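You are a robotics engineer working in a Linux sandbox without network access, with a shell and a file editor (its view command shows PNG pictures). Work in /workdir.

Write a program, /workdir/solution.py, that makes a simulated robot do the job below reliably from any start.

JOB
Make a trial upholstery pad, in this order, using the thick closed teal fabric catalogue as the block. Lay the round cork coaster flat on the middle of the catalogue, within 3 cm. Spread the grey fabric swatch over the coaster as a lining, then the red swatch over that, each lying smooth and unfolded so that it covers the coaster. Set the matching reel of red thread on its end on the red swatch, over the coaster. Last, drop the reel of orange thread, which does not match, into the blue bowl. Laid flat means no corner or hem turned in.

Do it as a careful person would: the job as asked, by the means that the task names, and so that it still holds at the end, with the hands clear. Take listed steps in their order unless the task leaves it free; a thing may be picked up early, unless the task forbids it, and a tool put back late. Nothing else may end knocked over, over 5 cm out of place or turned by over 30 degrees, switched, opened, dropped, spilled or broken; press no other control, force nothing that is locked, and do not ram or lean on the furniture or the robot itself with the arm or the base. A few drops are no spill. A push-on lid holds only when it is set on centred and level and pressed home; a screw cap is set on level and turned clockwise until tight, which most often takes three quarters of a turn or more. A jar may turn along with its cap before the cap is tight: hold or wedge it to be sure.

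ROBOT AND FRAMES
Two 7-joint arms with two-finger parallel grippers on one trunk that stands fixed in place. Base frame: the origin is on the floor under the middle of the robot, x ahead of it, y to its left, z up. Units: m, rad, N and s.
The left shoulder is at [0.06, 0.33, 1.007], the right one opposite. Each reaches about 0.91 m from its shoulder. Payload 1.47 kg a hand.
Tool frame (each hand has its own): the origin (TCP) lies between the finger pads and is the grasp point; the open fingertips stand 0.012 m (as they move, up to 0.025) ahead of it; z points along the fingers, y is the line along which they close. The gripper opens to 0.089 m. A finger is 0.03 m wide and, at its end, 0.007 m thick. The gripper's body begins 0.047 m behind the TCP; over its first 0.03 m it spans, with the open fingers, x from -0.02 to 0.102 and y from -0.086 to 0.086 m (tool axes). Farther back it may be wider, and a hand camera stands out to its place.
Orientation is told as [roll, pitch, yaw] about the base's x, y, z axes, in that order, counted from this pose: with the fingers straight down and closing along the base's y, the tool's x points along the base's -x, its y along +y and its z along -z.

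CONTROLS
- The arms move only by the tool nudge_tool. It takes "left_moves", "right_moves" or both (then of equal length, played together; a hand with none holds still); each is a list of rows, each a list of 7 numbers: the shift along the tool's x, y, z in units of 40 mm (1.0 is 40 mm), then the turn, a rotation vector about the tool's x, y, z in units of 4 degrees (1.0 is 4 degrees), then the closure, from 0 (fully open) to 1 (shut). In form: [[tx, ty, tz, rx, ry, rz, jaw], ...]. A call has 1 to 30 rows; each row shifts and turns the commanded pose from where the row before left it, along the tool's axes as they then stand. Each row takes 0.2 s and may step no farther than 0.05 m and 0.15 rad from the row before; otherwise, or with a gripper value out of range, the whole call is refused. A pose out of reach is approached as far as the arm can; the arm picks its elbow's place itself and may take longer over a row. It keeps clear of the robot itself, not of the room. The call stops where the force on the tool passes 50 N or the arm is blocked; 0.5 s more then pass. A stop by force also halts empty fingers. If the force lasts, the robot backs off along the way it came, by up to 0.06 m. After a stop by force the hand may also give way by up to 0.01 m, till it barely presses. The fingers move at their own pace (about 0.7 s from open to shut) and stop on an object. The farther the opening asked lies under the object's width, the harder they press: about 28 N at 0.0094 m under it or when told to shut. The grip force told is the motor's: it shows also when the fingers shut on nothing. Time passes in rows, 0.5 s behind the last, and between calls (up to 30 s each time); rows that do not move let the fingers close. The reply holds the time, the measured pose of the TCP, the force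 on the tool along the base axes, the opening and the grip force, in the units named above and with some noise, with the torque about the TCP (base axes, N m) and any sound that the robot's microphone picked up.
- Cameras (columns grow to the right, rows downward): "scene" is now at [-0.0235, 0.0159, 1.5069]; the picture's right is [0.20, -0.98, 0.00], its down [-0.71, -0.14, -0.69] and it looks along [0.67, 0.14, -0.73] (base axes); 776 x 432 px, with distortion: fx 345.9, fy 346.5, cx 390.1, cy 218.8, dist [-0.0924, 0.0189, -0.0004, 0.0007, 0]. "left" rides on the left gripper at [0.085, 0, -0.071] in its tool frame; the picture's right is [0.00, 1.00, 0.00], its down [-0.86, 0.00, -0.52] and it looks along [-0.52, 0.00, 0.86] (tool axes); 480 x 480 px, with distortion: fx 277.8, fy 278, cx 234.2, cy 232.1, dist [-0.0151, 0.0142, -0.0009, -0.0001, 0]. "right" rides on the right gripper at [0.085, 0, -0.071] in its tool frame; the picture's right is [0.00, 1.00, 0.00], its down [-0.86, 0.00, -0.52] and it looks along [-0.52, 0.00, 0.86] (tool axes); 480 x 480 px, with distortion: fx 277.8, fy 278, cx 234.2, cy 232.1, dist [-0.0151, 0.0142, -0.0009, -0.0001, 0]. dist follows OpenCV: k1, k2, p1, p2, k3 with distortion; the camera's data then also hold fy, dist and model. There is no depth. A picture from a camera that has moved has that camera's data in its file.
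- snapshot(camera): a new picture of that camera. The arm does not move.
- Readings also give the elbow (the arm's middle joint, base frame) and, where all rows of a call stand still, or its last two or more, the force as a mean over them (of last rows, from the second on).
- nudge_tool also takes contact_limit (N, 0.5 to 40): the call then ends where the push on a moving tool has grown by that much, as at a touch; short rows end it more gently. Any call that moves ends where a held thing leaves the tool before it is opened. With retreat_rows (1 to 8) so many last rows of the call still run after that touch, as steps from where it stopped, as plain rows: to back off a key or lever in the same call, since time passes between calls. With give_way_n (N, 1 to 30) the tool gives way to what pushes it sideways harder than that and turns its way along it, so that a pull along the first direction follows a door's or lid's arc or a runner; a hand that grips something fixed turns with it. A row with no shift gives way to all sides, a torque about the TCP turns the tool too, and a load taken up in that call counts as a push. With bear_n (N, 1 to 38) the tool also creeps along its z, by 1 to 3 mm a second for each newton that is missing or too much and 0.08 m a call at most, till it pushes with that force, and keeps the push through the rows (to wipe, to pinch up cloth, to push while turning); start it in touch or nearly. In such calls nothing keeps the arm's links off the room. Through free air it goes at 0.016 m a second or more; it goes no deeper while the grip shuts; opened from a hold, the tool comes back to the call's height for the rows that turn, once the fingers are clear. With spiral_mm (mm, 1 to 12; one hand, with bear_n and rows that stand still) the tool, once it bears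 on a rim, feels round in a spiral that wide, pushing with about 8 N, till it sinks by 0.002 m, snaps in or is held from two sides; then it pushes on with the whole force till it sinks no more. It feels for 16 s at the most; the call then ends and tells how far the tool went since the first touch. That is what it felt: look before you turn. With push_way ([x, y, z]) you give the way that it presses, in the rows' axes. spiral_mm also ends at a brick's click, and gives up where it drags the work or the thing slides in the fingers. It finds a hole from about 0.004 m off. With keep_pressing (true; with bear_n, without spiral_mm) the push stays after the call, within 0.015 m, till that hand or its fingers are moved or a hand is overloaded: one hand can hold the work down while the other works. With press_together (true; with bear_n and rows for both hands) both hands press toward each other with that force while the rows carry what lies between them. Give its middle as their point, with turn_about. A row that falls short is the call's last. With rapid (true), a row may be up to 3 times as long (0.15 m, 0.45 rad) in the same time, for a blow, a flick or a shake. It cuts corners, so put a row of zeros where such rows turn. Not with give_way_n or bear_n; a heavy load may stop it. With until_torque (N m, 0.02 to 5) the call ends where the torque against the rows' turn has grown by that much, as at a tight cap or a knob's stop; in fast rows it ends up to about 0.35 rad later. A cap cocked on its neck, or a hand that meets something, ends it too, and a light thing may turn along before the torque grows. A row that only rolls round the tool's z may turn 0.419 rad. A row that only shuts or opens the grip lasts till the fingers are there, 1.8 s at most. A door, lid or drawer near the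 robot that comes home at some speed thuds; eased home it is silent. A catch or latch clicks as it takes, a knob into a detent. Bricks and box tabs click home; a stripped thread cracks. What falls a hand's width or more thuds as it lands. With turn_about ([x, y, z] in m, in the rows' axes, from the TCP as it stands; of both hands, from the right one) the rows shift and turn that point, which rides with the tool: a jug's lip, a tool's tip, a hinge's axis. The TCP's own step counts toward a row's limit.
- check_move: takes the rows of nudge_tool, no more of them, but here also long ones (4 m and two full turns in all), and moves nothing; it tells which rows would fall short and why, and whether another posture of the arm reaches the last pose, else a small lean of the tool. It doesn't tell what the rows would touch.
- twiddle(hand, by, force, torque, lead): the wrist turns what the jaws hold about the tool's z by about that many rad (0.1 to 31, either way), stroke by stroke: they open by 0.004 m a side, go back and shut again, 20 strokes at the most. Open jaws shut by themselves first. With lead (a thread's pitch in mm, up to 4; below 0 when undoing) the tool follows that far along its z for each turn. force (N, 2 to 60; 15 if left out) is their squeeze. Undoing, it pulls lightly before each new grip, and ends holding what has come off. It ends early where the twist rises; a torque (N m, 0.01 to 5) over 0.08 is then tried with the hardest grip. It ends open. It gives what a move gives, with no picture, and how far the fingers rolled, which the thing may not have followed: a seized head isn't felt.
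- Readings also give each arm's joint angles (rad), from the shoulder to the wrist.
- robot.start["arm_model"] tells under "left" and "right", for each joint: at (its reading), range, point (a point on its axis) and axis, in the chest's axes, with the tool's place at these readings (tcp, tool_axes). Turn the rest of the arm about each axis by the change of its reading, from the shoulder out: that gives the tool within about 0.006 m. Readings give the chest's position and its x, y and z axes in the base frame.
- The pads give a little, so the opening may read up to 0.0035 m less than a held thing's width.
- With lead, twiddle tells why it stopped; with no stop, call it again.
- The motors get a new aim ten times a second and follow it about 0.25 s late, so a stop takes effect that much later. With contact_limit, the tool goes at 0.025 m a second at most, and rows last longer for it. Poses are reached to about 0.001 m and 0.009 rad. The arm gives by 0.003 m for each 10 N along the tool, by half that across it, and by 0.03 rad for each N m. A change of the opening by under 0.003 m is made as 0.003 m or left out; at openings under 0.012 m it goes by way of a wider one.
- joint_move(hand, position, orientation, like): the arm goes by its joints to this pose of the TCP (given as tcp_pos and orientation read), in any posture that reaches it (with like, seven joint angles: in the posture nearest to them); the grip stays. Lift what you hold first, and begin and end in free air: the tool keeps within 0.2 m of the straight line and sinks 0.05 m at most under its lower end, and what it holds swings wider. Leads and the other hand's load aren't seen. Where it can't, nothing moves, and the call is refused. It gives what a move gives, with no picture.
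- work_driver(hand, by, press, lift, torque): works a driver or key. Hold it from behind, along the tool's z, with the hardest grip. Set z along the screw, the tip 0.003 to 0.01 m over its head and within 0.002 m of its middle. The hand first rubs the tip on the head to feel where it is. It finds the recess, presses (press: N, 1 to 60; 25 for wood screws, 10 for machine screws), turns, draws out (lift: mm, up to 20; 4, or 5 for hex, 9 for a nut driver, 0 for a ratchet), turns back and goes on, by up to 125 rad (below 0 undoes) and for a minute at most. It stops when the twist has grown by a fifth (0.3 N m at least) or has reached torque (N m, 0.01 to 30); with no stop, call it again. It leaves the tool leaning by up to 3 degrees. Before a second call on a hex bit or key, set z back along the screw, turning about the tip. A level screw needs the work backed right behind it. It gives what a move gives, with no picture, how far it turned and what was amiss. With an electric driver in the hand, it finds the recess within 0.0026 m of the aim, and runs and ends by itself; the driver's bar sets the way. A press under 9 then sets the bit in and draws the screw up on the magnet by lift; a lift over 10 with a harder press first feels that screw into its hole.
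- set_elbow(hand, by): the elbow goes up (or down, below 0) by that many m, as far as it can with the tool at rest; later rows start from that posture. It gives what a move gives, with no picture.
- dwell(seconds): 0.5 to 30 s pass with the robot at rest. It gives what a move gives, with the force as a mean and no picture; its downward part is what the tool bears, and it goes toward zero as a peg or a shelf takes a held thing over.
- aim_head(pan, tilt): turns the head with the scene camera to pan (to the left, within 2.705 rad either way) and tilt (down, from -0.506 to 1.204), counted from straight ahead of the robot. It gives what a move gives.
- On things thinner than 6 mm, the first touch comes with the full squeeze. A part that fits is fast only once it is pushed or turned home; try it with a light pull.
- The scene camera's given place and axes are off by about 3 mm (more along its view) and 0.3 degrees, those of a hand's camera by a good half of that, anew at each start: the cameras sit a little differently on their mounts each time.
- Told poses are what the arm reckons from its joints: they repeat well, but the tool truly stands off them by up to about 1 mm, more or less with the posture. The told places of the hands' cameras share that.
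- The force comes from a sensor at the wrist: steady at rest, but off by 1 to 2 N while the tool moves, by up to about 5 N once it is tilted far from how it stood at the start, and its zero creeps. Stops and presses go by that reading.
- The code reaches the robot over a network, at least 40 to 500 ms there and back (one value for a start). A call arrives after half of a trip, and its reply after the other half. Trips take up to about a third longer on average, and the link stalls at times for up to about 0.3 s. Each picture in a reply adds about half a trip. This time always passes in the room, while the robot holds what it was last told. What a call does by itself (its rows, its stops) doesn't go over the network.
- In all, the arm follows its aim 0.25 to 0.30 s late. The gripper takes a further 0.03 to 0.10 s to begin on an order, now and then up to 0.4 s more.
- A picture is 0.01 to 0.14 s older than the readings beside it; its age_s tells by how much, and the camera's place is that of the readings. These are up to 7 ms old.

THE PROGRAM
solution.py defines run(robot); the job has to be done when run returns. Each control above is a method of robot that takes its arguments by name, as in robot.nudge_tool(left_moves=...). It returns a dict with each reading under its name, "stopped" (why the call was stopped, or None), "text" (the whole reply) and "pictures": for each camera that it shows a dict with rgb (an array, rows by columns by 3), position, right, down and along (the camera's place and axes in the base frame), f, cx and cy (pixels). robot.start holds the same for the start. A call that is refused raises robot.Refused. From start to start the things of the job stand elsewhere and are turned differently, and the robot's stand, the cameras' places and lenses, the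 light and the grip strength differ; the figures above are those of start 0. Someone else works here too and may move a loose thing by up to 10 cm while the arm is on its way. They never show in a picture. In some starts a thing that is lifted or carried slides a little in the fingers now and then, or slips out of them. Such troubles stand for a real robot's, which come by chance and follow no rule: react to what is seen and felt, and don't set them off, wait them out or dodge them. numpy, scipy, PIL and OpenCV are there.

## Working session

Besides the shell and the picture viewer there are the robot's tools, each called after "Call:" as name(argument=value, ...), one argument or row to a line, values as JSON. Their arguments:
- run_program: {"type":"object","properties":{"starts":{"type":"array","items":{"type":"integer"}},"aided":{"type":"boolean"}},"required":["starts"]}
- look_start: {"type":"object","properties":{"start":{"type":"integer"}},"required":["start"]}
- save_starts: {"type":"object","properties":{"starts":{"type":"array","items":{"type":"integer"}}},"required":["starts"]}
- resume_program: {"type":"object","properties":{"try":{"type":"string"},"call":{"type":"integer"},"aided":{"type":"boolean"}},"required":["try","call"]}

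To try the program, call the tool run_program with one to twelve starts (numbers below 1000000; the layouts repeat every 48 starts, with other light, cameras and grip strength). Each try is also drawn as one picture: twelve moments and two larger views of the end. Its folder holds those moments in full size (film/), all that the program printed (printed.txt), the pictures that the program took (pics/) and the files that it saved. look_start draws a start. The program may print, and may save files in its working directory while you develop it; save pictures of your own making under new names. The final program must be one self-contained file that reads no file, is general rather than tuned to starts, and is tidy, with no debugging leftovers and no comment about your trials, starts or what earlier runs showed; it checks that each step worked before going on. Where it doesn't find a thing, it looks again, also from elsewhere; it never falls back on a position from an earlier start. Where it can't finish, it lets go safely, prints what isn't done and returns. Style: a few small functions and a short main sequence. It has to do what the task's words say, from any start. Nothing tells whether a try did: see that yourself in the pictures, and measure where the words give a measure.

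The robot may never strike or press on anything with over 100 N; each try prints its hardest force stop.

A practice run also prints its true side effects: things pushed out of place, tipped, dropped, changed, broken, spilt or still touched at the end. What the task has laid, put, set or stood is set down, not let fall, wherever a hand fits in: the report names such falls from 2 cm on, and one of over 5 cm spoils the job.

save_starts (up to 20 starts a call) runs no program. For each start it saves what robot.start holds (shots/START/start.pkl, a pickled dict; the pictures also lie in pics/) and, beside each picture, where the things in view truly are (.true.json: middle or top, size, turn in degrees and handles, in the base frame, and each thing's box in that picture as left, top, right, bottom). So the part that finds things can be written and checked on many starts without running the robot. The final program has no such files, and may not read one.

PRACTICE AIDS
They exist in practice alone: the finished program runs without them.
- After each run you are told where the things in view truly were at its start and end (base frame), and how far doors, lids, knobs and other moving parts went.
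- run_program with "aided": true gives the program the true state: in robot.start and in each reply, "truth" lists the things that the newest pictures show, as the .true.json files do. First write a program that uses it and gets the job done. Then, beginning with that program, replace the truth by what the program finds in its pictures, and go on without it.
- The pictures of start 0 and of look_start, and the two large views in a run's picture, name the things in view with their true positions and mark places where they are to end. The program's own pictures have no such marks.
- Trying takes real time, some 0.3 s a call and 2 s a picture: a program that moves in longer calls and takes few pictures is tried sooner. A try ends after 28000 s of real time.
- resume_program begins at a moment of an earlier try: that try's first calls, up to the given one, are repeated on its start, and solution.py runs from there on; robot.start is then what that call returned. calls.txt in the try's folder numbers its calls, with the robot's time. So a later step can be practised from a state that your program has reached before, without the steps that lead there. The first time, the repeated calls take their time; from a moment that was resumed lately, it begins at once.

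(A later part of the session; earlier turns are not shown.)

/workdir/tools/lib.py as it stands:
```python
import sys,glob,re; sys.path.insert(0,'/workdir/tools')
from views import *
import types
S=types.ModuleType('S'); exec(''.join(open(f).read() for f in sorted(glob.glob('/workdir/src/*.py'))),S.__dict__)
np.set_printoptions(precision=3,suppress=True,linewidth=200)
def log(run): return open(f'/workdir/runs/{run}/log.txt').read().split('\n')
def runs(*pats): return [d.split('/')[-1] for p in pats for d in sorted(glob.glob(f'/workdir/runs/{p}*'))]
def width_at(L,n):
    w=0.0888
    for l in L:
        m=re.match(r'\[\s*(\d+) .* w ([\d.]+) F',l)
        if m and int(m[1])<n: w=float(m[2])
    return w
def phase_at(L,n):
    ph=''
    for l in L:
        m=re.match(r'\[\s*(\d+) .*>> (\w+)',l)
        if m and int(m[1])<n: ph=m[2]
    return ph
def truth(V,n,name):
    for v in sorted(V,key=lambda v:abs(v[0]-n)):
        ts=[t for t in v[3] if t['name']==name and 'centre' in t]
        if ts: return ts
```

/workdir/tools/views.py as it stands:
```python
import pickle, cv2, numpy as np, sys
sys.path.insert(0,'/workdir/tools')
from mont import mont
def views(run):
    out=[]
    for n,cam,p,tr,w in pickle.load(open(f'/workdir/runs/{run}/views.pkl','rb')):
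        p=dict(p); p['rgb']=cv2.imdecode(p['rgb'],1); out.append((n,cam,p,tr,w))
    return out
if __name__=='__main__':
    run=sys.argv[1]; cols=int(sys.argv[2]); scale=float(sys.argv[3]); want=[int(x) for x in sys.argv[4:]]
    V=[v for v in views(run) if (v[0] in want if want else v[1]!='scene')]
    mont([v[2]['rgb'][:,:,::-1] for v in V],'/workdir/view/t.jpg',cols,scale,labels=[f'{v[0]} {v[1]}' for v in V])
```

```bash
cd /workdir && sed -n '/persist red swatch/,$p' runs/023_start31/log.txt | grep -v "joint [lr]" | cut -c1-175 | sed -n '1,200p' | awk 'NR<=3 || /SEE|>>|<</ || /^\[(16[0-9]|17[7-9]|18[0-2])/' | head -90
```

```text
[ 91  202.1] >> persist red swatch
[ 92  204.9]   nudge l [0.39  0.143 1.079] w 0.0888 F [-0.1 -0.3 -0.7] q [ 0.3 -0.5  0.2  2.2  0.1  1.2 -0.1] el 1.29  
[ 95  213.3]   nudge r [ 0.477 -0.03   0.996] w 0.0888 F [-0.2  0.4  0.5] q [ 0.6 -0.2  0.   2.3  0.   0.5 -0. ] el 1.31  
[ 96  213.3] SEE catalogue 0.78 ok [0.581 0.044 0.75 ] -74 err [1. 3.] centre=[0.58, 0.041, 0.764] tilt=0
[ 98  216.4] SEE red swatch 0.81 ok [ 0.798 -0.07   0.75 ] -3 err [2. 1.] centre=[0.796, -0.071, 0.751] lies_open=1.0 top_z=0.752
[ 98  216.4] >> lies_open 
[ 98  216.4] << lies_open True
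[ 98  216.4] >> reach_for_hem 
[101  223.7] SEE red swatch 0.53 ok [ 0.799 -0.072  0.75 ] -3 err [ 3. -1.] centre=[0.796, -0.071, 0.751] lies_open=1.0 top_z=0.752
[101  223.7] >> pinch_up 
[103  234.7] >> drape_over_coaster 
[105  238.6] SEE catalogue 0.50 ok [0.581 0.044 0.75 ] -74 err [1. 3.] centre=[0.58, 0.041, 0.764] tilt=0
[105  238.6] >> drape 
[108  245.7] SEE red swatch 0.49 ok [0.556 0.018 0.778] 65 err [-14. -13.] centre=[0.57, 0.031, 0.783] lies_open=1.0 top_z=0.791
[109  250.8] >> drape 
[112  257.3] SEE red swatch 0.51 ok [0.575 0.054 0.778] 62 err [ 6. 23.] centre=[0.569, 0.031, 0.783] lies_open=1.0 top_z=0.789
[113  262.3] >> drape 
[116  268.5] SEE red swatch 0.50 ok [0.573 0.048 0.778] 59 err [ 4. 17.] centre=[0.569, 0.031, 0.783] lies_open=1.0 top_z=0.789
[116  268.5] << drape_over_coaster True
[116  268.5] >> release_and_pat 
[127  291.1] SEE catalogue 0.54 ok [0.578 0.042 0.75 ] -75 err [-2.  1.] centre=[0.58, 0.041, 0.764] tilt=0
[129  293.2] SEE red swatch 0.73 ok [0.597 0.07  0.778] 18 err [-3.  0.] centre=[0.6, 0.07, 0.786] lies_open=0.99 top_z=0.793
[129  293.2] >> lies_open 
[129  293.2] << lies_open True
[129  293.2] >> reach_for_hem 
[132  299.4] SEE red swatch 0.50 ok [0.593 0.07  0.778] 18 err [-7.  0.] centre=[0.6, 0.07, 0.786] lies_open=0.98 top_z=0.793
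[132  299.4] >> pinch_up 
[134  310.4] >> drape_over_coaster 
[136  314.6] SEE catalogue 0.57 ok [0.578 0.04  0.75 ] -74 err [-2. -1.] centre=[0.58, 0.041, 0.764] tilt=0
[136  314.6] >> drape 
[139  321.6] SEE red swatch 0.70 ok [0.577 0.034 0.778] 95 err [ 0. -0.] centre=[0.577, 0.034, 0.783] lies_open=1.0 top_z=0.788
[140  326.7] >> drape 
[143  332.9] SEE red swatch 0.71 ok [0.576 0.04  0.778] 96 err [-1.  6.] centre=[0.577, 0.034, 0.783] lies_open=1.0 top_z=0.788
[143  332.9] << drape_over_coaster True
[143  332.9] >> release_and_pat 
[151  347.7] SEE catalogue 0.78 ok [0.578 0.04  0.75 ] -75 err [-2. -1.] centre=[0.58, 0.041, 0.764] tilt=0
[153  349.9] SEE red swatch 0.76 ok [0.575 0.049 0.778] 9 err [-1. -2.] centre=[0.576, 0.051, 0.787] lies_open=0.98 top_z=0.796
[153  349.9] >> lies_open 
[153  349.9] << lies_open True
[153  349.9] >> persist red reel
[155  352.1] SEE catalogue 0.77 ok [0.578 0.04  0.75 ] -75 err [-2. -1.] centre=[0.58, 0.041, 0.764] tilt=0
[155  352.1] SEE red reel 0.22 NO [0.568 0.022 0.786] 0 err [ 85. 297.] centre=[0.483, -0.275, 0.771] tilt=0
[155  352.1] >> take_reel 
[157  356.4] SEE red reel 0.75 ok [ 0.481 -0.275  0.75 ] 0 err [-2.  0.] centre=[0.483, -0.275, 0.771] tilt=0
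[160  362.6]   nudge l [ 0.48  -0.274  0.786] w 0.0317 F [-0.6 -0.3  0.1] q [ 0.9  0.9  0.1  1.7  0.2 -0.1 -0.3] el 1.16  
[161  364.8]   nudge l [ 0.479 -0.274  0.786] w 0.0271 F [ 0.  -0.5  1.7] q [ 0.9  0.9  0.1  1.7  0.2 -0.1 -0.3] el 1.16  
[161  364.8] >> carry_reel 
[162  369.3]   nudge l [ 0.537 -0.079  0.839] w 0.0 F [-0.4 -0.6 -0.1] q [ 1.   0.5 -0.2  2.1  0.4 -0.2 -0.1] el 1.24  !! stopped in row 18 (left hand): the held thing left th
[162  369.3] << RAISED carry_reel Setback('stopped in row 18 (left hand): the held thing left the tool; the commanded pose is now the measured one')
[163  371.0]   nudge l [ 0.537 -0.08   0.839] w 0.0228 F [-0.5 -0.4  0. ] q [ 1.   0.5 -0.2  2.1  0.4 -0.2 -0.1] el 1.24  
[164  373.4]   nudge l [ 0.537 -0.079  0.959] w 0.0888 F [-0.5 -0.8 -0.2] q [ 1.4  0.3 -0.7  2.1  0.3  0.1 -0. ] el 1.28  
[165  375.9]   nudge l [0.348 0.083 1.08 ] w 0.0888 F [-0.3 -0.1 -0.4] q [ 1.6 -0.6 -0.6  2.2 -0.4  1.3  0.4] el 1.27  
[167  379.9]   nudge l [0.481 0.094 0.998] w 0.0888 F [-0.8 -0.6 -0.1] q [ 0.5 -0.2  0.   2.4  0.   0.6 -0. ] el 1.3  
[168  379.9] SEE catalogue 0.77 ok [0.578 0.04  0.75 ] -75 err [-2. -1.] centre=[0.58, 0.041, 0.764] tilt=0
[168  379.9] SEE red reel 0.23 NO [0.569 0.021 0.786] 0 err [ 55. 119.] centre=[0.514, -0.098, 0.764] tilt=90
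[168  379.9] >> take_reel 
[169  383.1]   nudge l [ 0.513 -0.073  0.905] w 0.0475 F [-0.3 -1.2  0.5] q [ 0.5  0.3  0.3  2.1 -1.2  0.4  1.5] el 1.27  
[170  383.1] SEE red reel 0.03 NO [ 0.529 -0.091  0.778] 0 err [15.  7.] centre=[0.514, -0.098, 0.764] tilt=90
[170  383.1] SEE red reel 0.53 NO [ 0.514 -0.093  0.778] -34 err [0. 5.] centre=[0.514, -0.098, 0.764] tilt=90
[174  390.7] SEE red reel 0.09 NO [ 0.526 -0.103  0.75 ] -13 err [12. -5.] centre=[0.514, -0.098, 0.764] tilt=90
[174  390.7] SEE red reel 0.71 ok [ 0.52  -0.099  0.75 ] -33 err [ 6. -1.] centre=[0.514, -0.098, 0.764] tilt=90
[177  397.6] SEE catalogue 0.76 ok [0.578 0.04  0.75 ] -75 err [-2. -1.] centre=[0.58, 0.041, 0.764] tilt=0
[177  397.6] SEE red reel 0.22 NO [0.568 0.021 0.786] 0 err [ 54. 119.] centre=[0.514, -0.098, 0.764] tilt=90
[177  397.6] >> take_reel 
[178  401.4]   nudge l [ 0.513 -0.074  0.877] w 0.0475 F [-0.5  0.   0. ] q [ 0.7  0.3  0.   2.   1.2  0.4 -1.7] el 1.27  
[179  401.4] SEE red reel 0.05 NO [ 0.519 -0.108  0.75 ] 0 err [  5. -10.] centre=[0.514, -0.098, 0.764] tilt=90
[179  401.4] SEE red reel 0.83 ok [ 0.514 -0.097  0.75 ] -37 err [-0.  1.] centre=[0.514, -0.098, 0.764] tilt=90
[180  405.3]   nudge l [ 0.514 -0.097  0.885] w 0.0475 F [-0.6 -0.9 -0.1] q [ 1.3  0.5 -0.5  1.8  2.7 -0.  -2.3] el 1.24  
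[181  407.4]   nudge l [ 0.504 -0.09   0.821] w 0.0475 F [-0.5 -0.6 -0.1] q [ 1.5  0.6 -0.7  1.9  2.8  0.2 -2.3] el 1.22  
[182  409.4]   nudge l [ 0.504 -0.09   0.804] w 0.0475 F [-1.2 -0.8  0.7] q [ 1.5  0.7 -0.7  1.9  2.8  0.2 -2.3] el 1.21 {'contact_limit': 3} 
[182  409.4] << RAISED take_reel Setback('the reel was missed')
[186  415.7] SEE catalogue 0.78 ok [0.578 0.04  0.75 ] -75 err [-2. -1.] centre=[0.58, 0.041, 0.764] tilt=0
[186  415.7] SEE red reel 0.22 NO [0.569 0.021 0.786] 0 err [ 55. 119.] centre=[0.514, -0.098, 0.764] tilt=90
[186  415.7] >> take_reel 
[190  427.3] SEE red reel 0.07 NO [ 0.517 -0.107  0.75 ] 0 err [ 3. -9.] centre=[0.514, -0.098, 0.764] tilt=90
[190  427.3] SEE red reel 0.83 ok [ 0.512 -0.097  0.75 ] -35 err [-2.  1.] centre=[0.514, -0.098, 0.764] tilt=90
[193  434.2] << RAISED take_reel Setback('the reel was missed')
[199  448.2] SEE catalogue 0.78 ok [0.578 0.04  0.75 ] -75 err [-2. -1.] centre=[0.58, 0.041, 0.764] tilt=0
[199  448.2] SEE red reel 0.23 NO [0.569 0.021 0.786] 0 err [ 55. 119.] centre=[0.514, -0.098, 0.764] tilt=90
[199  448.2] >> take_reel 
[201  452.6] SEE red reel 0.07 NO [ 0.517 -0.107  0.75 ] 0 err [ 3. -9.] centre=[0.514, -0.098, 0.764] tilt=90
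[201  452.6] SEE red reel 0.83 ok [ 0.513 -0.096  0.75 ] -37 err [-1.  2.] centre=[0.514, -0.098, 0.764] tilt=90
[204  459.7] << RAISED take_reel Setback('the reel was missed')
[208  466.9] SEE catalogue 0.77 ok [0.578 0.04  0.75 ] -75 err [-2. -1.] centre=[0.58, 0.041, 0.764] tilt=0
[208  466.9] SEE red reel 0.22 NO [0.568 0.021 0.786] 0 err [ 54. 119.] centre=[0.514, -0.098, 0.764] tilt=90
[208  466.9] >> take_reel 
[212  478.5] SEE red reel 0.07 NO [ 0.516 -0.106  0.75 ] 0 err [ 2. -8.] centre=[0.514, -0.098, 0.764] tilt=90
[212  478.5] SEE red reel 0.82 ok [ 0.512 -0.096  0.75 ] -33 err [-2.  2.] centre=[0.514, -0.098, 0.764] tilt=90
[215  486.0] << RAISED take_reel Setback('the reel was missed')
[221  499.3] SEE catalogue 0.77 ok [0.578 0.04  0.75 ] -75 err [-2. -1.] centre=[0.58, 0.041, 0.764] tilt=0
```

```bash
cd /workdir && python3 - <<'E'
import sys; sys.path.insert(0,'tools')
from lib import *
print([(v[0]) for v in views('023_start31')])
E
```

```text
[4, 7, 9, 11, 13, 19, 21, 29, 31, 40, 50, 52, 54, 56, 59, 65, 67, 70, 74, 77, 81, 89, 91, 96, 98, 101, 105, 108, 112, 116, 127, 129, 132, 136, 139, 143, 151, 153, 155, 157, 168, 170, 174, 177, 179, 186, 190, 199, 201, 208, 212, 221, 223, 230, 234, 241, 245, 252, 256, 265, 267, 274, 278, 287]
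```

```bash
cd /workdir && ls && ls src dev tools && wc -l src/*.py && cat src/a_base.py src/b_arm.py
```

```text
build.sh
dev
pics
runs
shots
solution.py
src
start0
tools
view
dev:
collect.py
e1.py
e2.py
e3.py
e4.py
e5.py
e6.py
e7.py
e8.py
harness.py
inject.py
lib.py
x1.py
x2.py
x3.py
x4.py

src:
a_base.py
b_arm.py
c_see.py
d_bench.py
e_coaster.py
f_cloth.py
g_reels.py
h_main.py

tools:
cam.py
data.py
drapes.py
ed.py
evalsee.py
lib.py
mont.py
plancheck.py
stats.py
stats2.py
stats3.py
truth.py
verdict.sh
views.py
   73 src/a_base.py
  117 src/b_arm.py
  148 src/c_see.py
  154 src/d_bench.py
  134 src/e_coaster.py
  130 src/f_cloth.py
  117 src/g_reels.py
   34 src/h_main.py
  907 total
"""Make a trial upholstery pad: coaster, grey swatch, red swatch and red reel on the
catalogue, then the orange reel into the bowl."""
from collections import namedtuple
from contextlib import suppress
from itertools import product

import cv2
import numpy as np
from scipy.spatial.transform import Rotation

TABLE = 0.75                        # height of the table top
BOOK_H = 0.028
BOOK = (0.22, 0.173)
COASTER_R, COASTER_H = 0.05, 0.006
SWATCH = 0.13
REEL_R, REEL_H = 0.014, 0.043
BOWL_R, BOWL_H = 0.065, 0.085

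OPEN = 0.0888                       # widest opening of the jaws
CAMERA = np.array([0.085, 0.0, -0.071])
UP = np.array([0.0, 0.0, 1.0])
FINGERS_DOWN = np.diag([-1.0, 1.0, -1.0])
rad = np.radians
norm = np.linalg.norm
AZIMUTHS = rad(np.arange(-180, 180, 15))


class Setback(Exception):
    """A move went wrong; the step can be taken up again."""


class Trouble(Exception):
    """A step cannot be finished."""


# ---------------------------------------------------------------- geometry

def heading(angle):
    return np.array([np.cos(angle), np.sin(angle), 0.0])


def bearing(vector):
    return np.arctan2(vector[1], vector[0])


def wrap(angle, period=2 * np.pi):
    return (angle + period / 2) % period - period / 2


def at_height(point, z):
    return np.array([point[0], point[1], z])


def gap(a, b):
    """Horizontal distance."""
    return norm(np.subtract(a, b)[..., :2], axis=-1)


def aim(azimuth, lean=0.0, spin=0.0):
    """Tool axes with the fingers leaning towards azimuth; without spin the camera is on that side."""
    return Rotation.from_euler("ZYZ", [azimuth, -lean, np.pi + spin]).as_matrix() @ FINGERS_DOWN


def tip_ahead(width):
    """How far the fingertips stand ahead of the TCP at this opening."""
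    return np.interp(width, [0, 0.02, 0.04, 0.06, 0.08, OPEN], [0.0244, 0.0254, 0.0243, 0.0214, 0.0158, 0.0124])


def tips_at(point, axes, width):
    """The pose that puts the lowest edge of the fingertips at point."""
    low_side = -0.015 if axes[2, 0] > 0.02 else 0.0
    return point - axes @ [low_side, 0, tip_ahead(width)], axes


# ---------------------------------------------------------------- the arms

class Arm:
    """One arm, moved by poses (position, axes[, opening]) in the base frame."""

    def __init__(self, robot, side):
        self.robot, self.side = robot, side
        self.sign = 1 if side == "left" else -1
        self.shoulder = np.array([0.06, 0.33 * self.sign, 1.007])
        self.read(robot.start)
        self.pos, self.axes, self.opening = self.true_pos, self.true_axes, self.width

    def read(self, reply):
        self.true_pos = np.array(reply[self.side + "_tcp_pos"])
        self.true_axes = Rotation.from_euler("xyz", reply[self.side + "_orientation"]).as_matrix() @ FINGERS_DOWN
        self.width = reply[self.side + "_width"]
        self.elbow_roll = reply[self.side + "_joint angles"][2]

    def outward(self, point):
        return bearing(point - self.shoulder)

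    def slack(self, pos, axes, *_):
        """How far (m) a pose lies inside the arm's comfortable range."""
        wrist = pos - 0.247 * axes[:, 2] - self.shoulder
        along = wrist @ axes[:, 2]
        stretch = np.hypot(along, norm(wrist - along * axes[:, 2]) - 0.076)
        return min(0.64 - stretch, norm(wrist[:2]) - 0.22)

    def rows(self, poses, step):
        """The nudge rows that lead through the poses, each with the pose at its end."""
        pos, axes, opening = self.pos, self.axes, self.opening
        for goal, goal_axes, *rest in poses:
            turn = Rotation.from_matrix(axes.T @ goal_axes).as_rotvec()
            count = int(max(norm(goal - pos) / step, norm(turn) / min(0.13, 5 * step))) + 1
            shift, widen = (goal - pos) / count, ((rest[0] if rest else opening) - opening) / count
            for _ in range(count):
                opening += widen
                row = [*(axes.T @ shift / 0.04), *np.degrees(turn / count / 4), np.clip(1 - opening / OPEN, 0, 1)]
                pos, axes = pos + shift, axes @ Rotation.from_rotvec(turn / count).as_matrix()
                yield [float(x) for x in row], (pos, axes, opening)

    def move(self, *poses, step=0.04, **options):
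        """Go straight through the poses, at step metres a row. Returns whether a contact_limit ended it."""
        plan = list(self.rows(poses, step))
        for first in range(0, len(plan), 30):
            rows, ends = zip(*plan[first:first + 30])
            reply = self.robot.nudge_tool(**{self.side + "_moves": list(rows)}, **options)
            self.read(reply)
            self.pos, self.axes, self.opening = ends[-1]
            if reply["stopped"] or norm(self.pos - self.true_pos) > 0.003:
                self.pos = self.true_pos
            if Rotation.from_matrix(self.axes.T @ self.true_axes).magnitude() > 0.02:
                self.axes = self.true_axes
            if reply["stopped"] and "contact_limit" in options and "left the tool" not in reply["text"]:
                return True
            if reply["stopped"]:
                raise Setback(reply["stopped"])
        return False

    def shift(self, vector, **options):
        return self.move((self.pos + vector, self.axes), **options)

    def grip(self, opening):
        return self.move((self.pos, self.axes, opening))

    def bear_down(self, force, *poses):
        """Build up a downward push, then keep it while going through the poses."""
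        self.move(*[(self.pos, self.axes)] * 6, *poses, step=0.008, bear_n=force, push_way=(-self.axes[2]).tolist())
        self.pos = self.true_pos

    def holds(self, thickness):
        """Whether the shut fingers have something of about this thickness between them."""
        return self.opening < thickness and 0.4 * thickness < self.width < 1.3 * thickness + 0.006

    def touch_down(self, depth, force=2.0):
        """Sink gently by depth at most. Returns whether something was touched."""
        return self.shift(-depth * UP, step=0.003, contact_limit=force)

    def let_go(self):
        """Open a little, rise clear and open wide."""
        self.move((self.pos, self.axes, self.width + 0.009), (self.pos, self.axes, self.width + 0.023))
        self.move((self.pos + 0.05 * UP, self.axes), (self.pos + 0.12 * UP, self.axes, OPEN), step=0.02)

    def swing(self, pos, axes):
        """Go by the joints, through free air, into the natural posture for a pose."""
        camera_side = wrap(bearing(axes[:, 0]) - self.outward(pos))
        like = [-self.sign * self.outward(pos), 0.2, 0.0, 2.0, 0.0, 1.0, self.sign * camera_side]
        angles = Rotation.from_matrix(axes @ FINGERS_DOWN).as_euler("xyz")
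        self.read(self.robot.joint_move(hand=self.side, position=pos.tolist(), orientation=angles.tolist(),
                                        like=[float(x) for x in like]))
        arrived = norm(pos - self.true_pos) < 0.005
        self.pos, self.axes = (pos, axes) if arrived else (self.true_pos, self.true_axes)

    def view_pose(self, target, height, azimuth=None):
        """A pose whose camera has the target in the part of its picture above the fingers."""
        azimuth = self.outward(target) if azimuth is None else azimuth
        lean = np.interp(gap(target, self.shoulder), [0.4, 0.85], rad([12, 40]))
        axes = aim(azimuth, lean)
        eye = target + height * (UP - heading(azimuth) * np.tan(lean - rad(14)))
        return eye - axes @ CAMERA, axes

    def raised(self, azimuth):
        """A pose high above the table and near the shoulder."""
        return at_height(self.shoulder + 0.38 * heading(azimuth), 1.08), aim(azimuth, rad(10))

    def rise(self):
        """Get up into free air, from where the arm can be swung."""
        if abs(self.axes[2, 1]) > 0.5:
            self.move((at_height(self.pos, max(self.pos[2], 0.98)), self.axes))
        elif self.pos[2] < 1.05 or gap(self.pos, self.shoulder) > 0.55:
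            self.move(self.raised(self.outward(self.pos)))

    def view(self, unseen=0.0):
        reply = self.robot.snapshot(camera=self.side)
        return View(reply["pictures"][self.side], self.width, unseen)
```

```bash
cd /workdir && cat src/c_see.py
```

```text
# ---------------------------------------------------------------- seeing

# Log colour ratios (red/green, blue/green) relative to the table's wood, and their tolerances.
TINTS = {
    "wood": [(0.01, -0.03), (0.14, 0.09)],
    "cork": [(0.08, -0.10), (0.14, 0.13)],
    "teal": [(-0.50, 0.29), (0.19, 0.14)],
    "grey": [(-0.16, 0.29), (0.11, 0.10)],
    "white": [(-0.14, 0.23), (0.12, 0.11)],
    "red": [(0.64, -0.04), (0.24, 0.20)],
    "crimson": [(0.95, 0.07), (0.30, 0.25)],
    "orange": [(0.50, -0.58), (0.22, 0.25)],
    "warm": [(0.25, -0.30), (0.40, 0.35)],
    "blue": [(-0.40, 0.50), (0.20, 0.10)],
}

# A patch of one colour at some height; outline gives the signed distance from its border.
Patch = namedtuple("Patch", "colour height outline band")
Thing = namedtuple("Thing", "name size height patches turns least_score toppled", defaults=[None])
Sighting = namedtuple("Sighting", "at turn score")


def disc(radius):
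    return lambda x, y: np.hypot(x, y) - radius


def rectangle(length, width):
    return lambda x, y: np.maximum(abs(x) - length / 2, abs(y) - width / 2)


def corner(x, y):
    """The near left corner of the table, whose left edge runs along x."""
    return np.where(np.hypot(x, y) < 0.2, np.maximum(-x, y), np.inf)


SQUARE = rectangle(SWATCH, SWATCH)
WHITE_END = Patch("white", REEL_H, disc(REEL_R), 0.01)
HOLE = Patch("spot", REEL_H, disc(0.003), 0.008)
THREAD = rectangle(0.033, 0.025)
TABLE_CORNER = Thing("table corner", 0.4, 0, [Patch("wood", 0, corner, 0.02)], 80, 0.5)
CATALOGUE = Thing("catalogue", 0.22, BOOK_H, [Patch("teal", BOOK_H - 0.004, rectangle(*BOOK), 0.02)], 180, 0.45)
COASTER = Thing("coaster", 0.1, COASTER_H, [Patch("cork", COASTER_H, disc(COASTER_R), 0.025)], 0, 0.45)
GREY = Thing("grey swatch", SWATCH, 0.002, [Patch("grey", 0.002, SQUARE, 0.02)], 90, 0.5)
RED = Thing("red swatch", SWATCH, 0.002, [Patch("red", 0.002, SQUARE, 0.02)], 90, 0.45)
BOWL = Thing("bowl", 0.13, BOWL_H, [Patch("blue", BOWL_H, disc(BOWL_R), 0.03)], 0, 0.45)
RED_REEL = Thing("red reel", 0.03, REEL_H, [WHITE_END, Patch("crimson", 0.01, disc(REEL_R), 0.012)], 0, 0.2,
                 Thing("red reel", 0.05, 2 * REEL_R, [Patch("crimson", REEL_R, THREAD, 0.012)], 180, 0.6))
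ORANGE_REEL = Thing("orange reel", 0.03, REEL_H, [Patch("orange", 0.01, disc(REEL_R), 0.012)], 0, 0.35,
                    Thing("orange reel", 0.05, 2 * REEL_R, [Patch("orange", REEL_R, THREAD, 0.012)], 180, 0.6))
RED_END = Thing("red reel", 0.03, REEL_H, [WHITE_END, HOLE], 0, 0.48)
ORANGE_END = Thing("orange reel", 0.01, REEL_H, [HOLE], 0, 0.65)


def blur(image, sigma):
    return cv2.GaussianBlur(image, (0, 0), sigma)


class View:
    """A picture in which things are found by laying their outlines over its colours.

    What the picture does not show counts as fitting by the share unseen."""

    def __init__(self, picture, opening=None, unseen=0.0):
        self.camera, self.unseen = picture, unseen
        level = np.log(picture["rgb"].astype(np.float32) + 8)
        smooth = blur(level, 0.7)
        colour = np.dstack([smooth[..., ::2] - smooth[..., 1:2], smooth[..., 1]])
        colour -= self.wood(colour.reshape(-1, 3)[::7])
        self.tint, self.light, self.grain = colour[..., :2], colour[..., 2], level[..., 1] - blur(level[..., 1], 2)
        self.clear = np.ones_like(self.light) if opening is None else self.past_fingers(opening)

    def past_fingers(self, opening):
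        """The pixels of a hand's camera that the hand itself does not hide."""
        row, column = np.indices(self.light.shape)
        aside = abs(column - self.camera["cx"])
        outer = 1300 * opening + np.interp(row, [250, 330, 380, 410], [28, 60, 125, 210])
        hidden = (row > 250) & (aside > 1080 * opening - 2) & (aside < outer) | (row > 420)
        return np.float32(~hidden)

    @staticmethod
    def wood(colours):
        """The colour of the table in this light: that of the yellower ones among the warm pixels."""
        usual = np.array([0.18, -0.3, 5.1])
        warm = colours[(abs(colours - usual) < [0.16, 0.18, 0.8]).all(axis=1)]
        if len(warm) < 500:
            return usual
        return np.median(warm[abs(warm[:, 1] - np.percentile(warm[:, 1], 20)) < 0.08], axis=0)

    def layer(self, colour):
        """How well each pixel fits a colour, from 0 to 1."""
        if colour == "spot":
            return np.clip((cv2.morphologyEx(self.light, cv2.MORPH_BLACKHAT, np.ones((15, 15))) - 0.15) / 0.4, 0, 1)
        tint = blur(self.tint, 1.2) if colour == "cork" else self.tint
        middle, tolerance = TINTS[colour]
        fit = np.clip(2.5 - 1.5 * norm((tint - middle) / tolerance, axis=2), 0, 1)
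        if colour == "cork":
            fit *= np.clip(blur(abs(self.grain), 1.5) / 0.015 - 1, 0, 1)
        darkest = {"grey": -0.8, "white": -0.2}.get(colour, -2.5)
        return (fit * np.clip((self.light - darkest) / 0.2, 0, 1)).astype(np.float32)

    def pixels(self, points):
        cam = self.camera
        rays = (points - cam["position"]) @ np.array([cam["right"], cam["down"], cam["along"]]).T
        x, y = np.moveaxis(rays[..., :2] / np.maximum(rays[..., 2:], 1e-3), -1, 0)
        k1, k2, p1, p2, k3 = cam["dist"]
        r2 = np.minimum(x * x + y * y, 3.0)
        k = 1 + r2 * (k1 + r2 * (k2 + r2 * k3))
        u = cam["f"] * (x * k + 2 * p1 * x * y + p2 * (r2 + 2 * x * x)) + cam["cx"]
        v = cam["fy"] * (y * k + p1 * (r2 + 2 * y * y) + 2 * p2 * x * y) + cam["cy"]
        return np.dstack([u, v]).clip(-9, 9999).astype(np.float32)

    def plan(self, layer, middle, reach, cell):
        """Seen from above, on the level through middle: where a colour is, and where it is not."""
        both = (np.dstack([layer, 1 - layer]) - self.unseen) * self.clear[..., None]
        pixels = self.pixels(middle + np.dstack([*grid(reach, cell), 0 * grid(reach, cell)[0]]))
        return cv2.split(cv2.remap(both, pixels, None, cv2.INTER_LINEAR) + self.unseen)

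    def match(self, thing, near, reach, turns, cell):
        """The best fit of a thing that stands on the level of near, within reach of it."""
        x, y = grid(reach, cell)
        scores = np.ones((len(turns), *x.shape)) * (np.hypot(x, y) <= reach)
        for patch in thing.patches:
            size = 0.65 * thing.size + patch.band
            u, v = grid(size, cell)
            plans = self.plan(self.layer(patch.colour), near + patch.height * UP, (len(x) + len(u) - 2) / 2 * cell, cell)
            for score, turn in zip(scores, turns):
                distance = patch.outline(u * np.cos(turn) + v * np.sin(turn), v * np.cos(turn) - u * np.sin(turn))
                for plan, side in zip(plans, (-1, 1)):
                    band = np.clip(side * distance / cell + 0.5, 0, 1) * (abs(distance) < patch.band)
                    cover = cv2.matchTemplate(plan, (band / band.sum()).astype(np.float32), cv2.TM_CCORR)
                    score *= cover
        k, i, j = np.unravel_index(scores.argmax(), scores.shape)
        return Sighting(near + [x[i, j], y[i, j], 0], turns[k], scores[k, i, j])

    def find(self, thing, near, reach, facing=0.0):
        """A sighting of the thing within reach of near, or None."""
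        turns = facing + rad(np.arange(-thing.turns / 2, thing.turns / 2 + 1, 5))
        rough = self.match(thing, near, reach, turns, 0.005 if thing.size > 0.1 else 0.002)
        turns = rough.turn + rad(np.arange(-4, 5) if thing.turns else [0])
        fine = self.match(thing, rough.at, 0.01, turns, 0.00125)
        return fine if fine.score >= thing.least_score else None


def grid(reach, cell):
    steps = np.arange(-round(reach / cell), round(reach / cell) + 1) * cell
    return np.meshgrid(steps, steps, indexing="ij")
```

```bash
cd /workdir && cat src/d_bench.py src/e_coaster.py
```

```text
# ---------------------------------------------------------------- keeping track of the table

def outline_of_hand(opening):
    """Points on the fingers, their linkage, the camera and the wrist, in the tool's frame."""
    half = opening / 2
    parts = [((-0.015, 0.015), half + 0.007, tip_ahead(opening)), ((-0.015, 0.015), half + 0.015, -0.01),
             ((-0.02, 0.02), half + 0.05, -0.045), ((-0.02, 0.102), 0.03, -0.047),
             ((-0.06, -0.04), 0.04, -0.075), ((-0.06, 0.05), 0.04, -0.125), ((-0.13, 0.05), 0.05, -0.25)]
    return np.array([[x, y * k, z] for xs, y, z in parts for x in np.linspace(*xs, 5) for k in (-1, -0.5, 0.5, 1)])


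class Bench:
    """The two arms at the table, and where each thing was last seen."""

    def __init__(self, robot):
        self.robot = robot
        self.arms = self.left, self.right = Arm(robot, "left"), Arm(robot, "right")
        self.ahead = robot.start["head pan, tilt"][0]
        self.seen, self.first_seen = {}, {}
        self.latest_view = None
        self.parked = set()
        self.coaster_offset = np.zeros(3)

    def park(self, arm):
        if arm not in self.parked:
            arm.rise()
            arm.swing(*arm.raised(self.ahead + arm.sign * rad(70)))
            self.parked.add(arm)

    def bring(self, arm, target):
        """Have this arm alone over the table."""
        self.park(self.right if arm is self.left else self.left)
        if arm in self.parked or abs(arm.elbow_roll) > 0.6 or abs(arm.axes[2, 1]) > 0.5:
            if arm not in self.parked:
                arm.rise()
            arm.swing(*arm.raised(arm.outward(target)))
            self.parked.discard(arm)

    def nearest_arm(self, point):
        return min(self.arms, key=lambda arm: gap(point, arm.shoulder))

    def outside(self, thing, points):
        """How far points lie outside a thing's outline, seen from above."""
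        at, turn, _ = self.seen[thing.name]
        along, across = (points - at) @ heading(turn), (points - at) @ heading(turn + np.pi / 2)
        return thing.patches[0].outline(along, across)

    def ground(self, point):
        """The place on the table or the catalogue that lies under a point."""
        on_book = CATALOGUE.name in self.seen and self.outside(CATALOGUE, point) < 0
        return at_height(point, TABLE + BOOK_H * on_book)

    def footing(self, point):
        """The same, but on top of the finished pad where that is in the way."""
        return self.ground(point) + (COASTER_H + 0.002) * UP * (self.outside(COASTER, point) < 0.015)

    def clearance(self, points, ignore=()):
        """The least distance of the points from the things that stand on the table."""
        things = [t for t in (CATALOGUE, BOWL, RED_REEL, ORANGE_REEL) if t.name in self.seen and t not in ignore]
        return min((np.maximum(self.outside(t, points), points[:, 2] - self.seen[t.name].at[2] - t.height).min()
                    for t in things), default=1.0)

    def merit(self, arm, poses, opening, ignore=()):
        """Zero for poses that are well in range, natural and clear of everything; less otherwise."""
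        points = np.vstack([pos + outline_of_hand(opening) @ axes.T for pos, axes in poses])
        twist = max(abs(wrap(bearing(axes[:, 2] - axes[:, 0] * axes[2, 2]) - arm.outward(pos))) for pos, axes in poses)
        slack = min(arm.slack(*pose) for pose in poses)
        return (min(slack - 0.03, 0) + 4 * min(slack, 0) + 3 * min(self.clearance(points, ignore) - 0.015, 0)
                - 0.005 * twist - 0.1 * max(twist - rad(100), 0))

    def note(self, view, thing, near, reach):
        """Find a thing in a view, on the table or on the catalogue, and remember it."""
        found = view.find(thing, near, reach, self.ahead)
        if found and thing not in (CATALOGUE, BOWL, TABLE_CORNER) and self.ground(found.at)[2] != near[2]:
            found = view.find(thing, self.ground(found.at), 0.04, self.ahead)
        if found and gap(found.at, self.nearest_arm(found.at).shoulder) < 0.95:
            self.seen[thing.name] = found
            self.first_seen.setdefault(thing.name, found)
            return found
        return thing.toppled and self.note(view, thing.toppled, near, reach)

    def expect(self, thing, place):
        """Remember where to look for a thing that has been handled."""
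        self.seen[thing.name] = Sighting(self.ground(place), self.ahead, 0.0)

    def view(self, arm, target, height):
        self.bring(arm, target)
        arm.move(arm.view_pose(target, height))
        self.latest_view = arm.view()
        return self.latest_view

    def survey(self, things):
        """Look over the whole table with the head. Returns the things that were not found."""
        for arm in self.arms:
            self.park(arm)
        self.robot.aim_head(pan=self.ahead, tilt=0.85)
        view = View(self.robot.snapshot(camera="scene")["pictures"]["scene"])
        middle = at_height(0.6 * heading(self.ahead), TABLE)
        return [thing for thing in things if not self.note(view, thing, middle, 0.7)]

    def scan(self, things):
        """Look for things with the hands' cameras, place by place. Returns those still missing."""
        for across, along in (0.3, 0.55), (0.2, 0.75), (0.0, 0.5), (-0.1, 0.75), (-0.3, 0.5), (-0.5, 0.6):
            if things:
                spot = at_height(along * heading(self.ahead) + across * heading(self.ahead + np.pi / 2), TABLE)
                view = self.view(self.nearest_arm(spot), spot, 0.42)
                things = [thing for thing in things if not self.note(view, thing, spot, 0.4)]
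        return things

    def search(self, thing):
        if self.survey([thing]) and self.scan([thing]):
            raise Trouble(f"the {thing.name} is nowhere to be seen")

    def where(self, thing):
        if thing.name not in self.seen:
            self.search(thing)
        return self.seen[thing.name].at

    def locate(self, thing, arm):
        """A fresh sighting from right above the thing."""
        for _ in range(5):
            last = self.where(thing)
            found = self.note(self.view(arm, last, 0.21 + thing.height + thing.size / 2), thing, last, 0.2)
            if not found:
                del self.seen[thing.name]
            elif gap(found.at, last) < 0.04:
                return found
        raise Trouble(f"the {thing.name} cannot be made out")

    def glance(self, thing, arm):
        """Look past the fingers from close by. Returns how far the thing has been moved since it was last seen."""
        last = self.seen[thing.name]
        found = arm.view(unseen=0.5).find(thing._replace(turns=min(thing.turns, 60)), last.at, 0.13, last.turn)
        if not found or gap(found.at, last.at) < 0.015:
            return np.zeros(3)
        self.seen[thing.name] = found
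        return found.at - last.at

    def pad(self, arm):
        """The middle of the coaster's top, once it lies on the catalogue."""
        self.expect(COASTER, self.locate(CATALOGUE, arm).at + self.coaster_offset)
        return self.where(COASTER) + COASTER_H * UP

    def free_hands(self, thing):
        """After a setback: set down whatever is still held, rise clear and note where the thing was left."""
        for arm in set(self.arms) - self.parked:
            self.expect(thing, arm.pos)
            with suppress(Setback):
                if arm.opening < 0.001 < arm.width:
                    arm.touch_down(arm.pos[2] - TABLE)
            with suppress(Setback):
                arm.let_go()


# ---------------------------------------------------------------- the coaster

PUSH_OPENING = 0.06
SCOOP_SLOPE = rad(38)


def find_table_corner(bench, arm):
    """The table's near left corner, from a wide look that a closer one bears out."""
    ahead, left = heading(bench.ahead), heading(bench.ahead + np.pi / 2)
    for aside in (0.12, 0.25, 0.0):
        spot = at_height(bench.where(COASTER), TABLE) - 0.1 * ahead + aside * left
        wide = bench.view(arm, spot, 0.42).find(TABLE_CORNER, spot, 0.3, bench.ahead)
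        if wide:
            inside = wide.at + 0.1 * heading(wide.turn) - 0.05 * heading(wide.turn + np.pi / 2)
            close = bench.view(arm, inside, 0.3).find(TABLE_CORNER, wide.at, 0.1, bench.ahead)
            if close and gap(close.at, wide.at) < 0.03:
                return close
    raise Trouble("the table's edge cannot be made out")


def push_poses(arm, start, end):
    """Where the hand begins and ends to slide the coaster, cradled between the open fingertips."""
    way = heading(bearing(end - start))
    axes = aim(arm.outward(start) + wrap(bearing(way) - arm.outward(start), np.pi))
    behind = np.sqrt(COASTER_R ** 2 - PUSH_OPENING ** 2 / 4) + 0.015
    return [tips_at(tips + 0.0025 * UP, axes, PUSH_OPENING) for tips in (start - (behind + 0.01) * way, end - behind * way)]


def push_coaster(arm, start, end):
    (first, axes), (last, _) = push_poses(arm, start, end)
    arm.move((first + 0.07 * UP, axes, PUSH_OPENING), (first + 0.04 * UP, axes))
    if arm.move((first, axes), step=0.005, contact_limit=4):
        raise Setback("the fingers came down on something")
    arm.move((last, axes), step=0.008)
    arm.shift(0.005 * heading(bearing(start - end)))
    arm.shift(0.1 * UP)


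def drag_coaster(arm, start, way):
    """Draw the coaster some way along by fingertips on its top, where there is no room behind it."""
    pos, axes = tips_at(at_height(start - 0.01 * way, TABLE + BOOK_H + 0.015), aim(arm.outward(start)), 0.02)
    arm.move((pos + 0.04 * UP, axes, 0.02), (pos, axes))
    if arm.touch_down(BOOK_H + 0.012):
        arm.bear_down(7.0, (arm.pos + 0.075 * way, axes))
    arm.shift(0.1 * UP)


def slide_towards_edge(bench, arm, start, edge):
    """Push the coaster out over the left edge, or else get it clear of what is in the way. Returns its new place."""
    ahead, left = heading(edge.turn), heading(edge.turn + np.pi / 2)
    spots = [edge.at + along * ahead - 0.02 * left for along in np.arange(0.06, 0.2, 0.01)]

    def merit(end):
        squeeze = min(bench.clearance(np.linspace(start, end, 12)) - COASTER_R - 0.003, 0)
        return 10 * squeeze + bench.merit(arm, push_poses(arm, start, end), PUSH_OPENING) - 0.1 * gap(end, spots[2])

    end = max(spots, key=merit)
    if merit(end) > -0.04:
        push_coaster(arm, start, end)
    else:
        end = max((start + 0.03 * heading(angle) for angle in AZIMUTHS),
                  key=lambda place: bench.clearance(place[None]) - 0.7 * gap(place, spots[2]))
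        drag_coaster(arm, start, heading(bearing(end - start)))
    return end


def scoop_pose(centre, azimuth, tilt, opening, drop=0.0):
    """The pose in which the lower finger bears the rim of a coaster that is tilted about its far edge."""
    way = heading(azimuth)
    rim = centre + COASTER_R * way + 2 * COASTER_R * (np.sin(tilt) * UP - np.cos(tilt) * way) - drop * UP
    axes = aim(azimuth, np.pi / 2 - SCOOP_SLOPE, np.pi / 2)
    upper_side = axes[:, 1] * np.sign(axes[2, 1])
    return rim + upper_side * opening / 2 - axes[:, 2] * (tip_ahead(opening) - 0.02), axes, opening


def scoop_coaster(arm, centre, azimuth):
    """Get a finger under the overhanging rim, tilt the coaster up and shut on it."""
    under, axes, opening = scoop_pose(centre, azimuth, 0, 0.05, drop=0.006)
    outside = under - 0.045 * heading(azimuth)
    arm.swing(outside + 0.12 * UP, axes)
    arm.move((outside, axes, opening), step=0.02)
    arm.move((under, axes), step=0.005, contact_limit=4)
    arm.move(*[scoop_pose(centre, azimuth, tilt, opening) for tilt in np.linspace(0, SCOOP_SLOPE, 5)], step=0.006)
    arm.move(*[scoop_pose(centre, azimuth, SCOOP_SLOPE, width) for width in np.linspace(opening, COASTER_H, 9)[1:]])
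    arm.grip(0)
    return arm.holds(COASTER_H)


def set_coaster_down(arm, centre, azimuth):
    """Rest the far edge, open, lower the near rim on the lower finger and draw it out."""
    arm.move(scoop_pose(centre, azimuth, SCOOP_SLOPE, COASTER_H, drop=-0.001)[:2], step=0.004, contact_limit=2)
    arm.move(*[scoop_pose(centre, azimuth, SCOOP_SLOPE, width) for width in np.linspace(0.015, 0.055, 5)],
             *[scoop_pose(centre, azimuth, tilt, 0.055) for tilt in rad([30, 24, 18, 13])], step=0.006)
    arm.shift(-0.03 * heading(azimuth), step=0.004)


def carry_coaster(bench, arm, centre, edge):
    inward = edge.turn - np.pi / 2
    if scoop_coaster(arm, centre, inward + rad(10)):
        azimuth = inward + rad(35)
        goal = bench.ground(bench.where(CATALOGUE)) - 0.006 * heading(azimuth)
        lifted = arm.pos + (BOOK_H + 0.015) * UP + 0.04 * heading(inward)
        arm.move((lifted, arm.axes), scoop_pose(goal, azimuth, SCOOP_SLOPE, COASTER_H, drop=-0.015)[:2], step=0.015)
        moved = bench.glance(CATALOGUE, arm)
        arm.shift(moved, step=0.015)
        set_coaster_down(arm, goal + moved, azimuth)
        bench.expect(COASTER, goal + moved)
    else:
        arm.move((arm.pos - 0.04 * heading(inward), arm.axes, 0.05), step=0.01)
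    arm.shift(0.14 * UP)
    arm.grip(OPEN)


def lay_coaster(bench, coaster):
    """Slide the coaster out over the table's edge, where it can be gripped, and lay it on the catalogue."""
    arm = bench.left
    book = bench.locate(CATALOGUE, arm).at
    if TABLE_CORNER.name not in bench.seen:
        bench.seen[TABLE_CORNER.name] = find_table_corner(bench, arm)
    edge = bench.seen[TABLE_CORNER.name]
    place = bench.locate(coaster, arm).at
    if gap(place, book) < 0.015:
        bench.coaster_offset = at_height(place - book, 0)
        return True
    if (edge.at - place) @ heading(edge.turn + np.pi / 2) < 0.026:
        carry_coaster(bench, arm, place, edge)
    elif place[2] > TABLE:
        push_coaster(arm, place, bench.ground(book))
        bench.expect(coaster, book)
    else:
        bench.expect(coaster, slide_towards_edge(bench, arm, place, edge))
    return False
```

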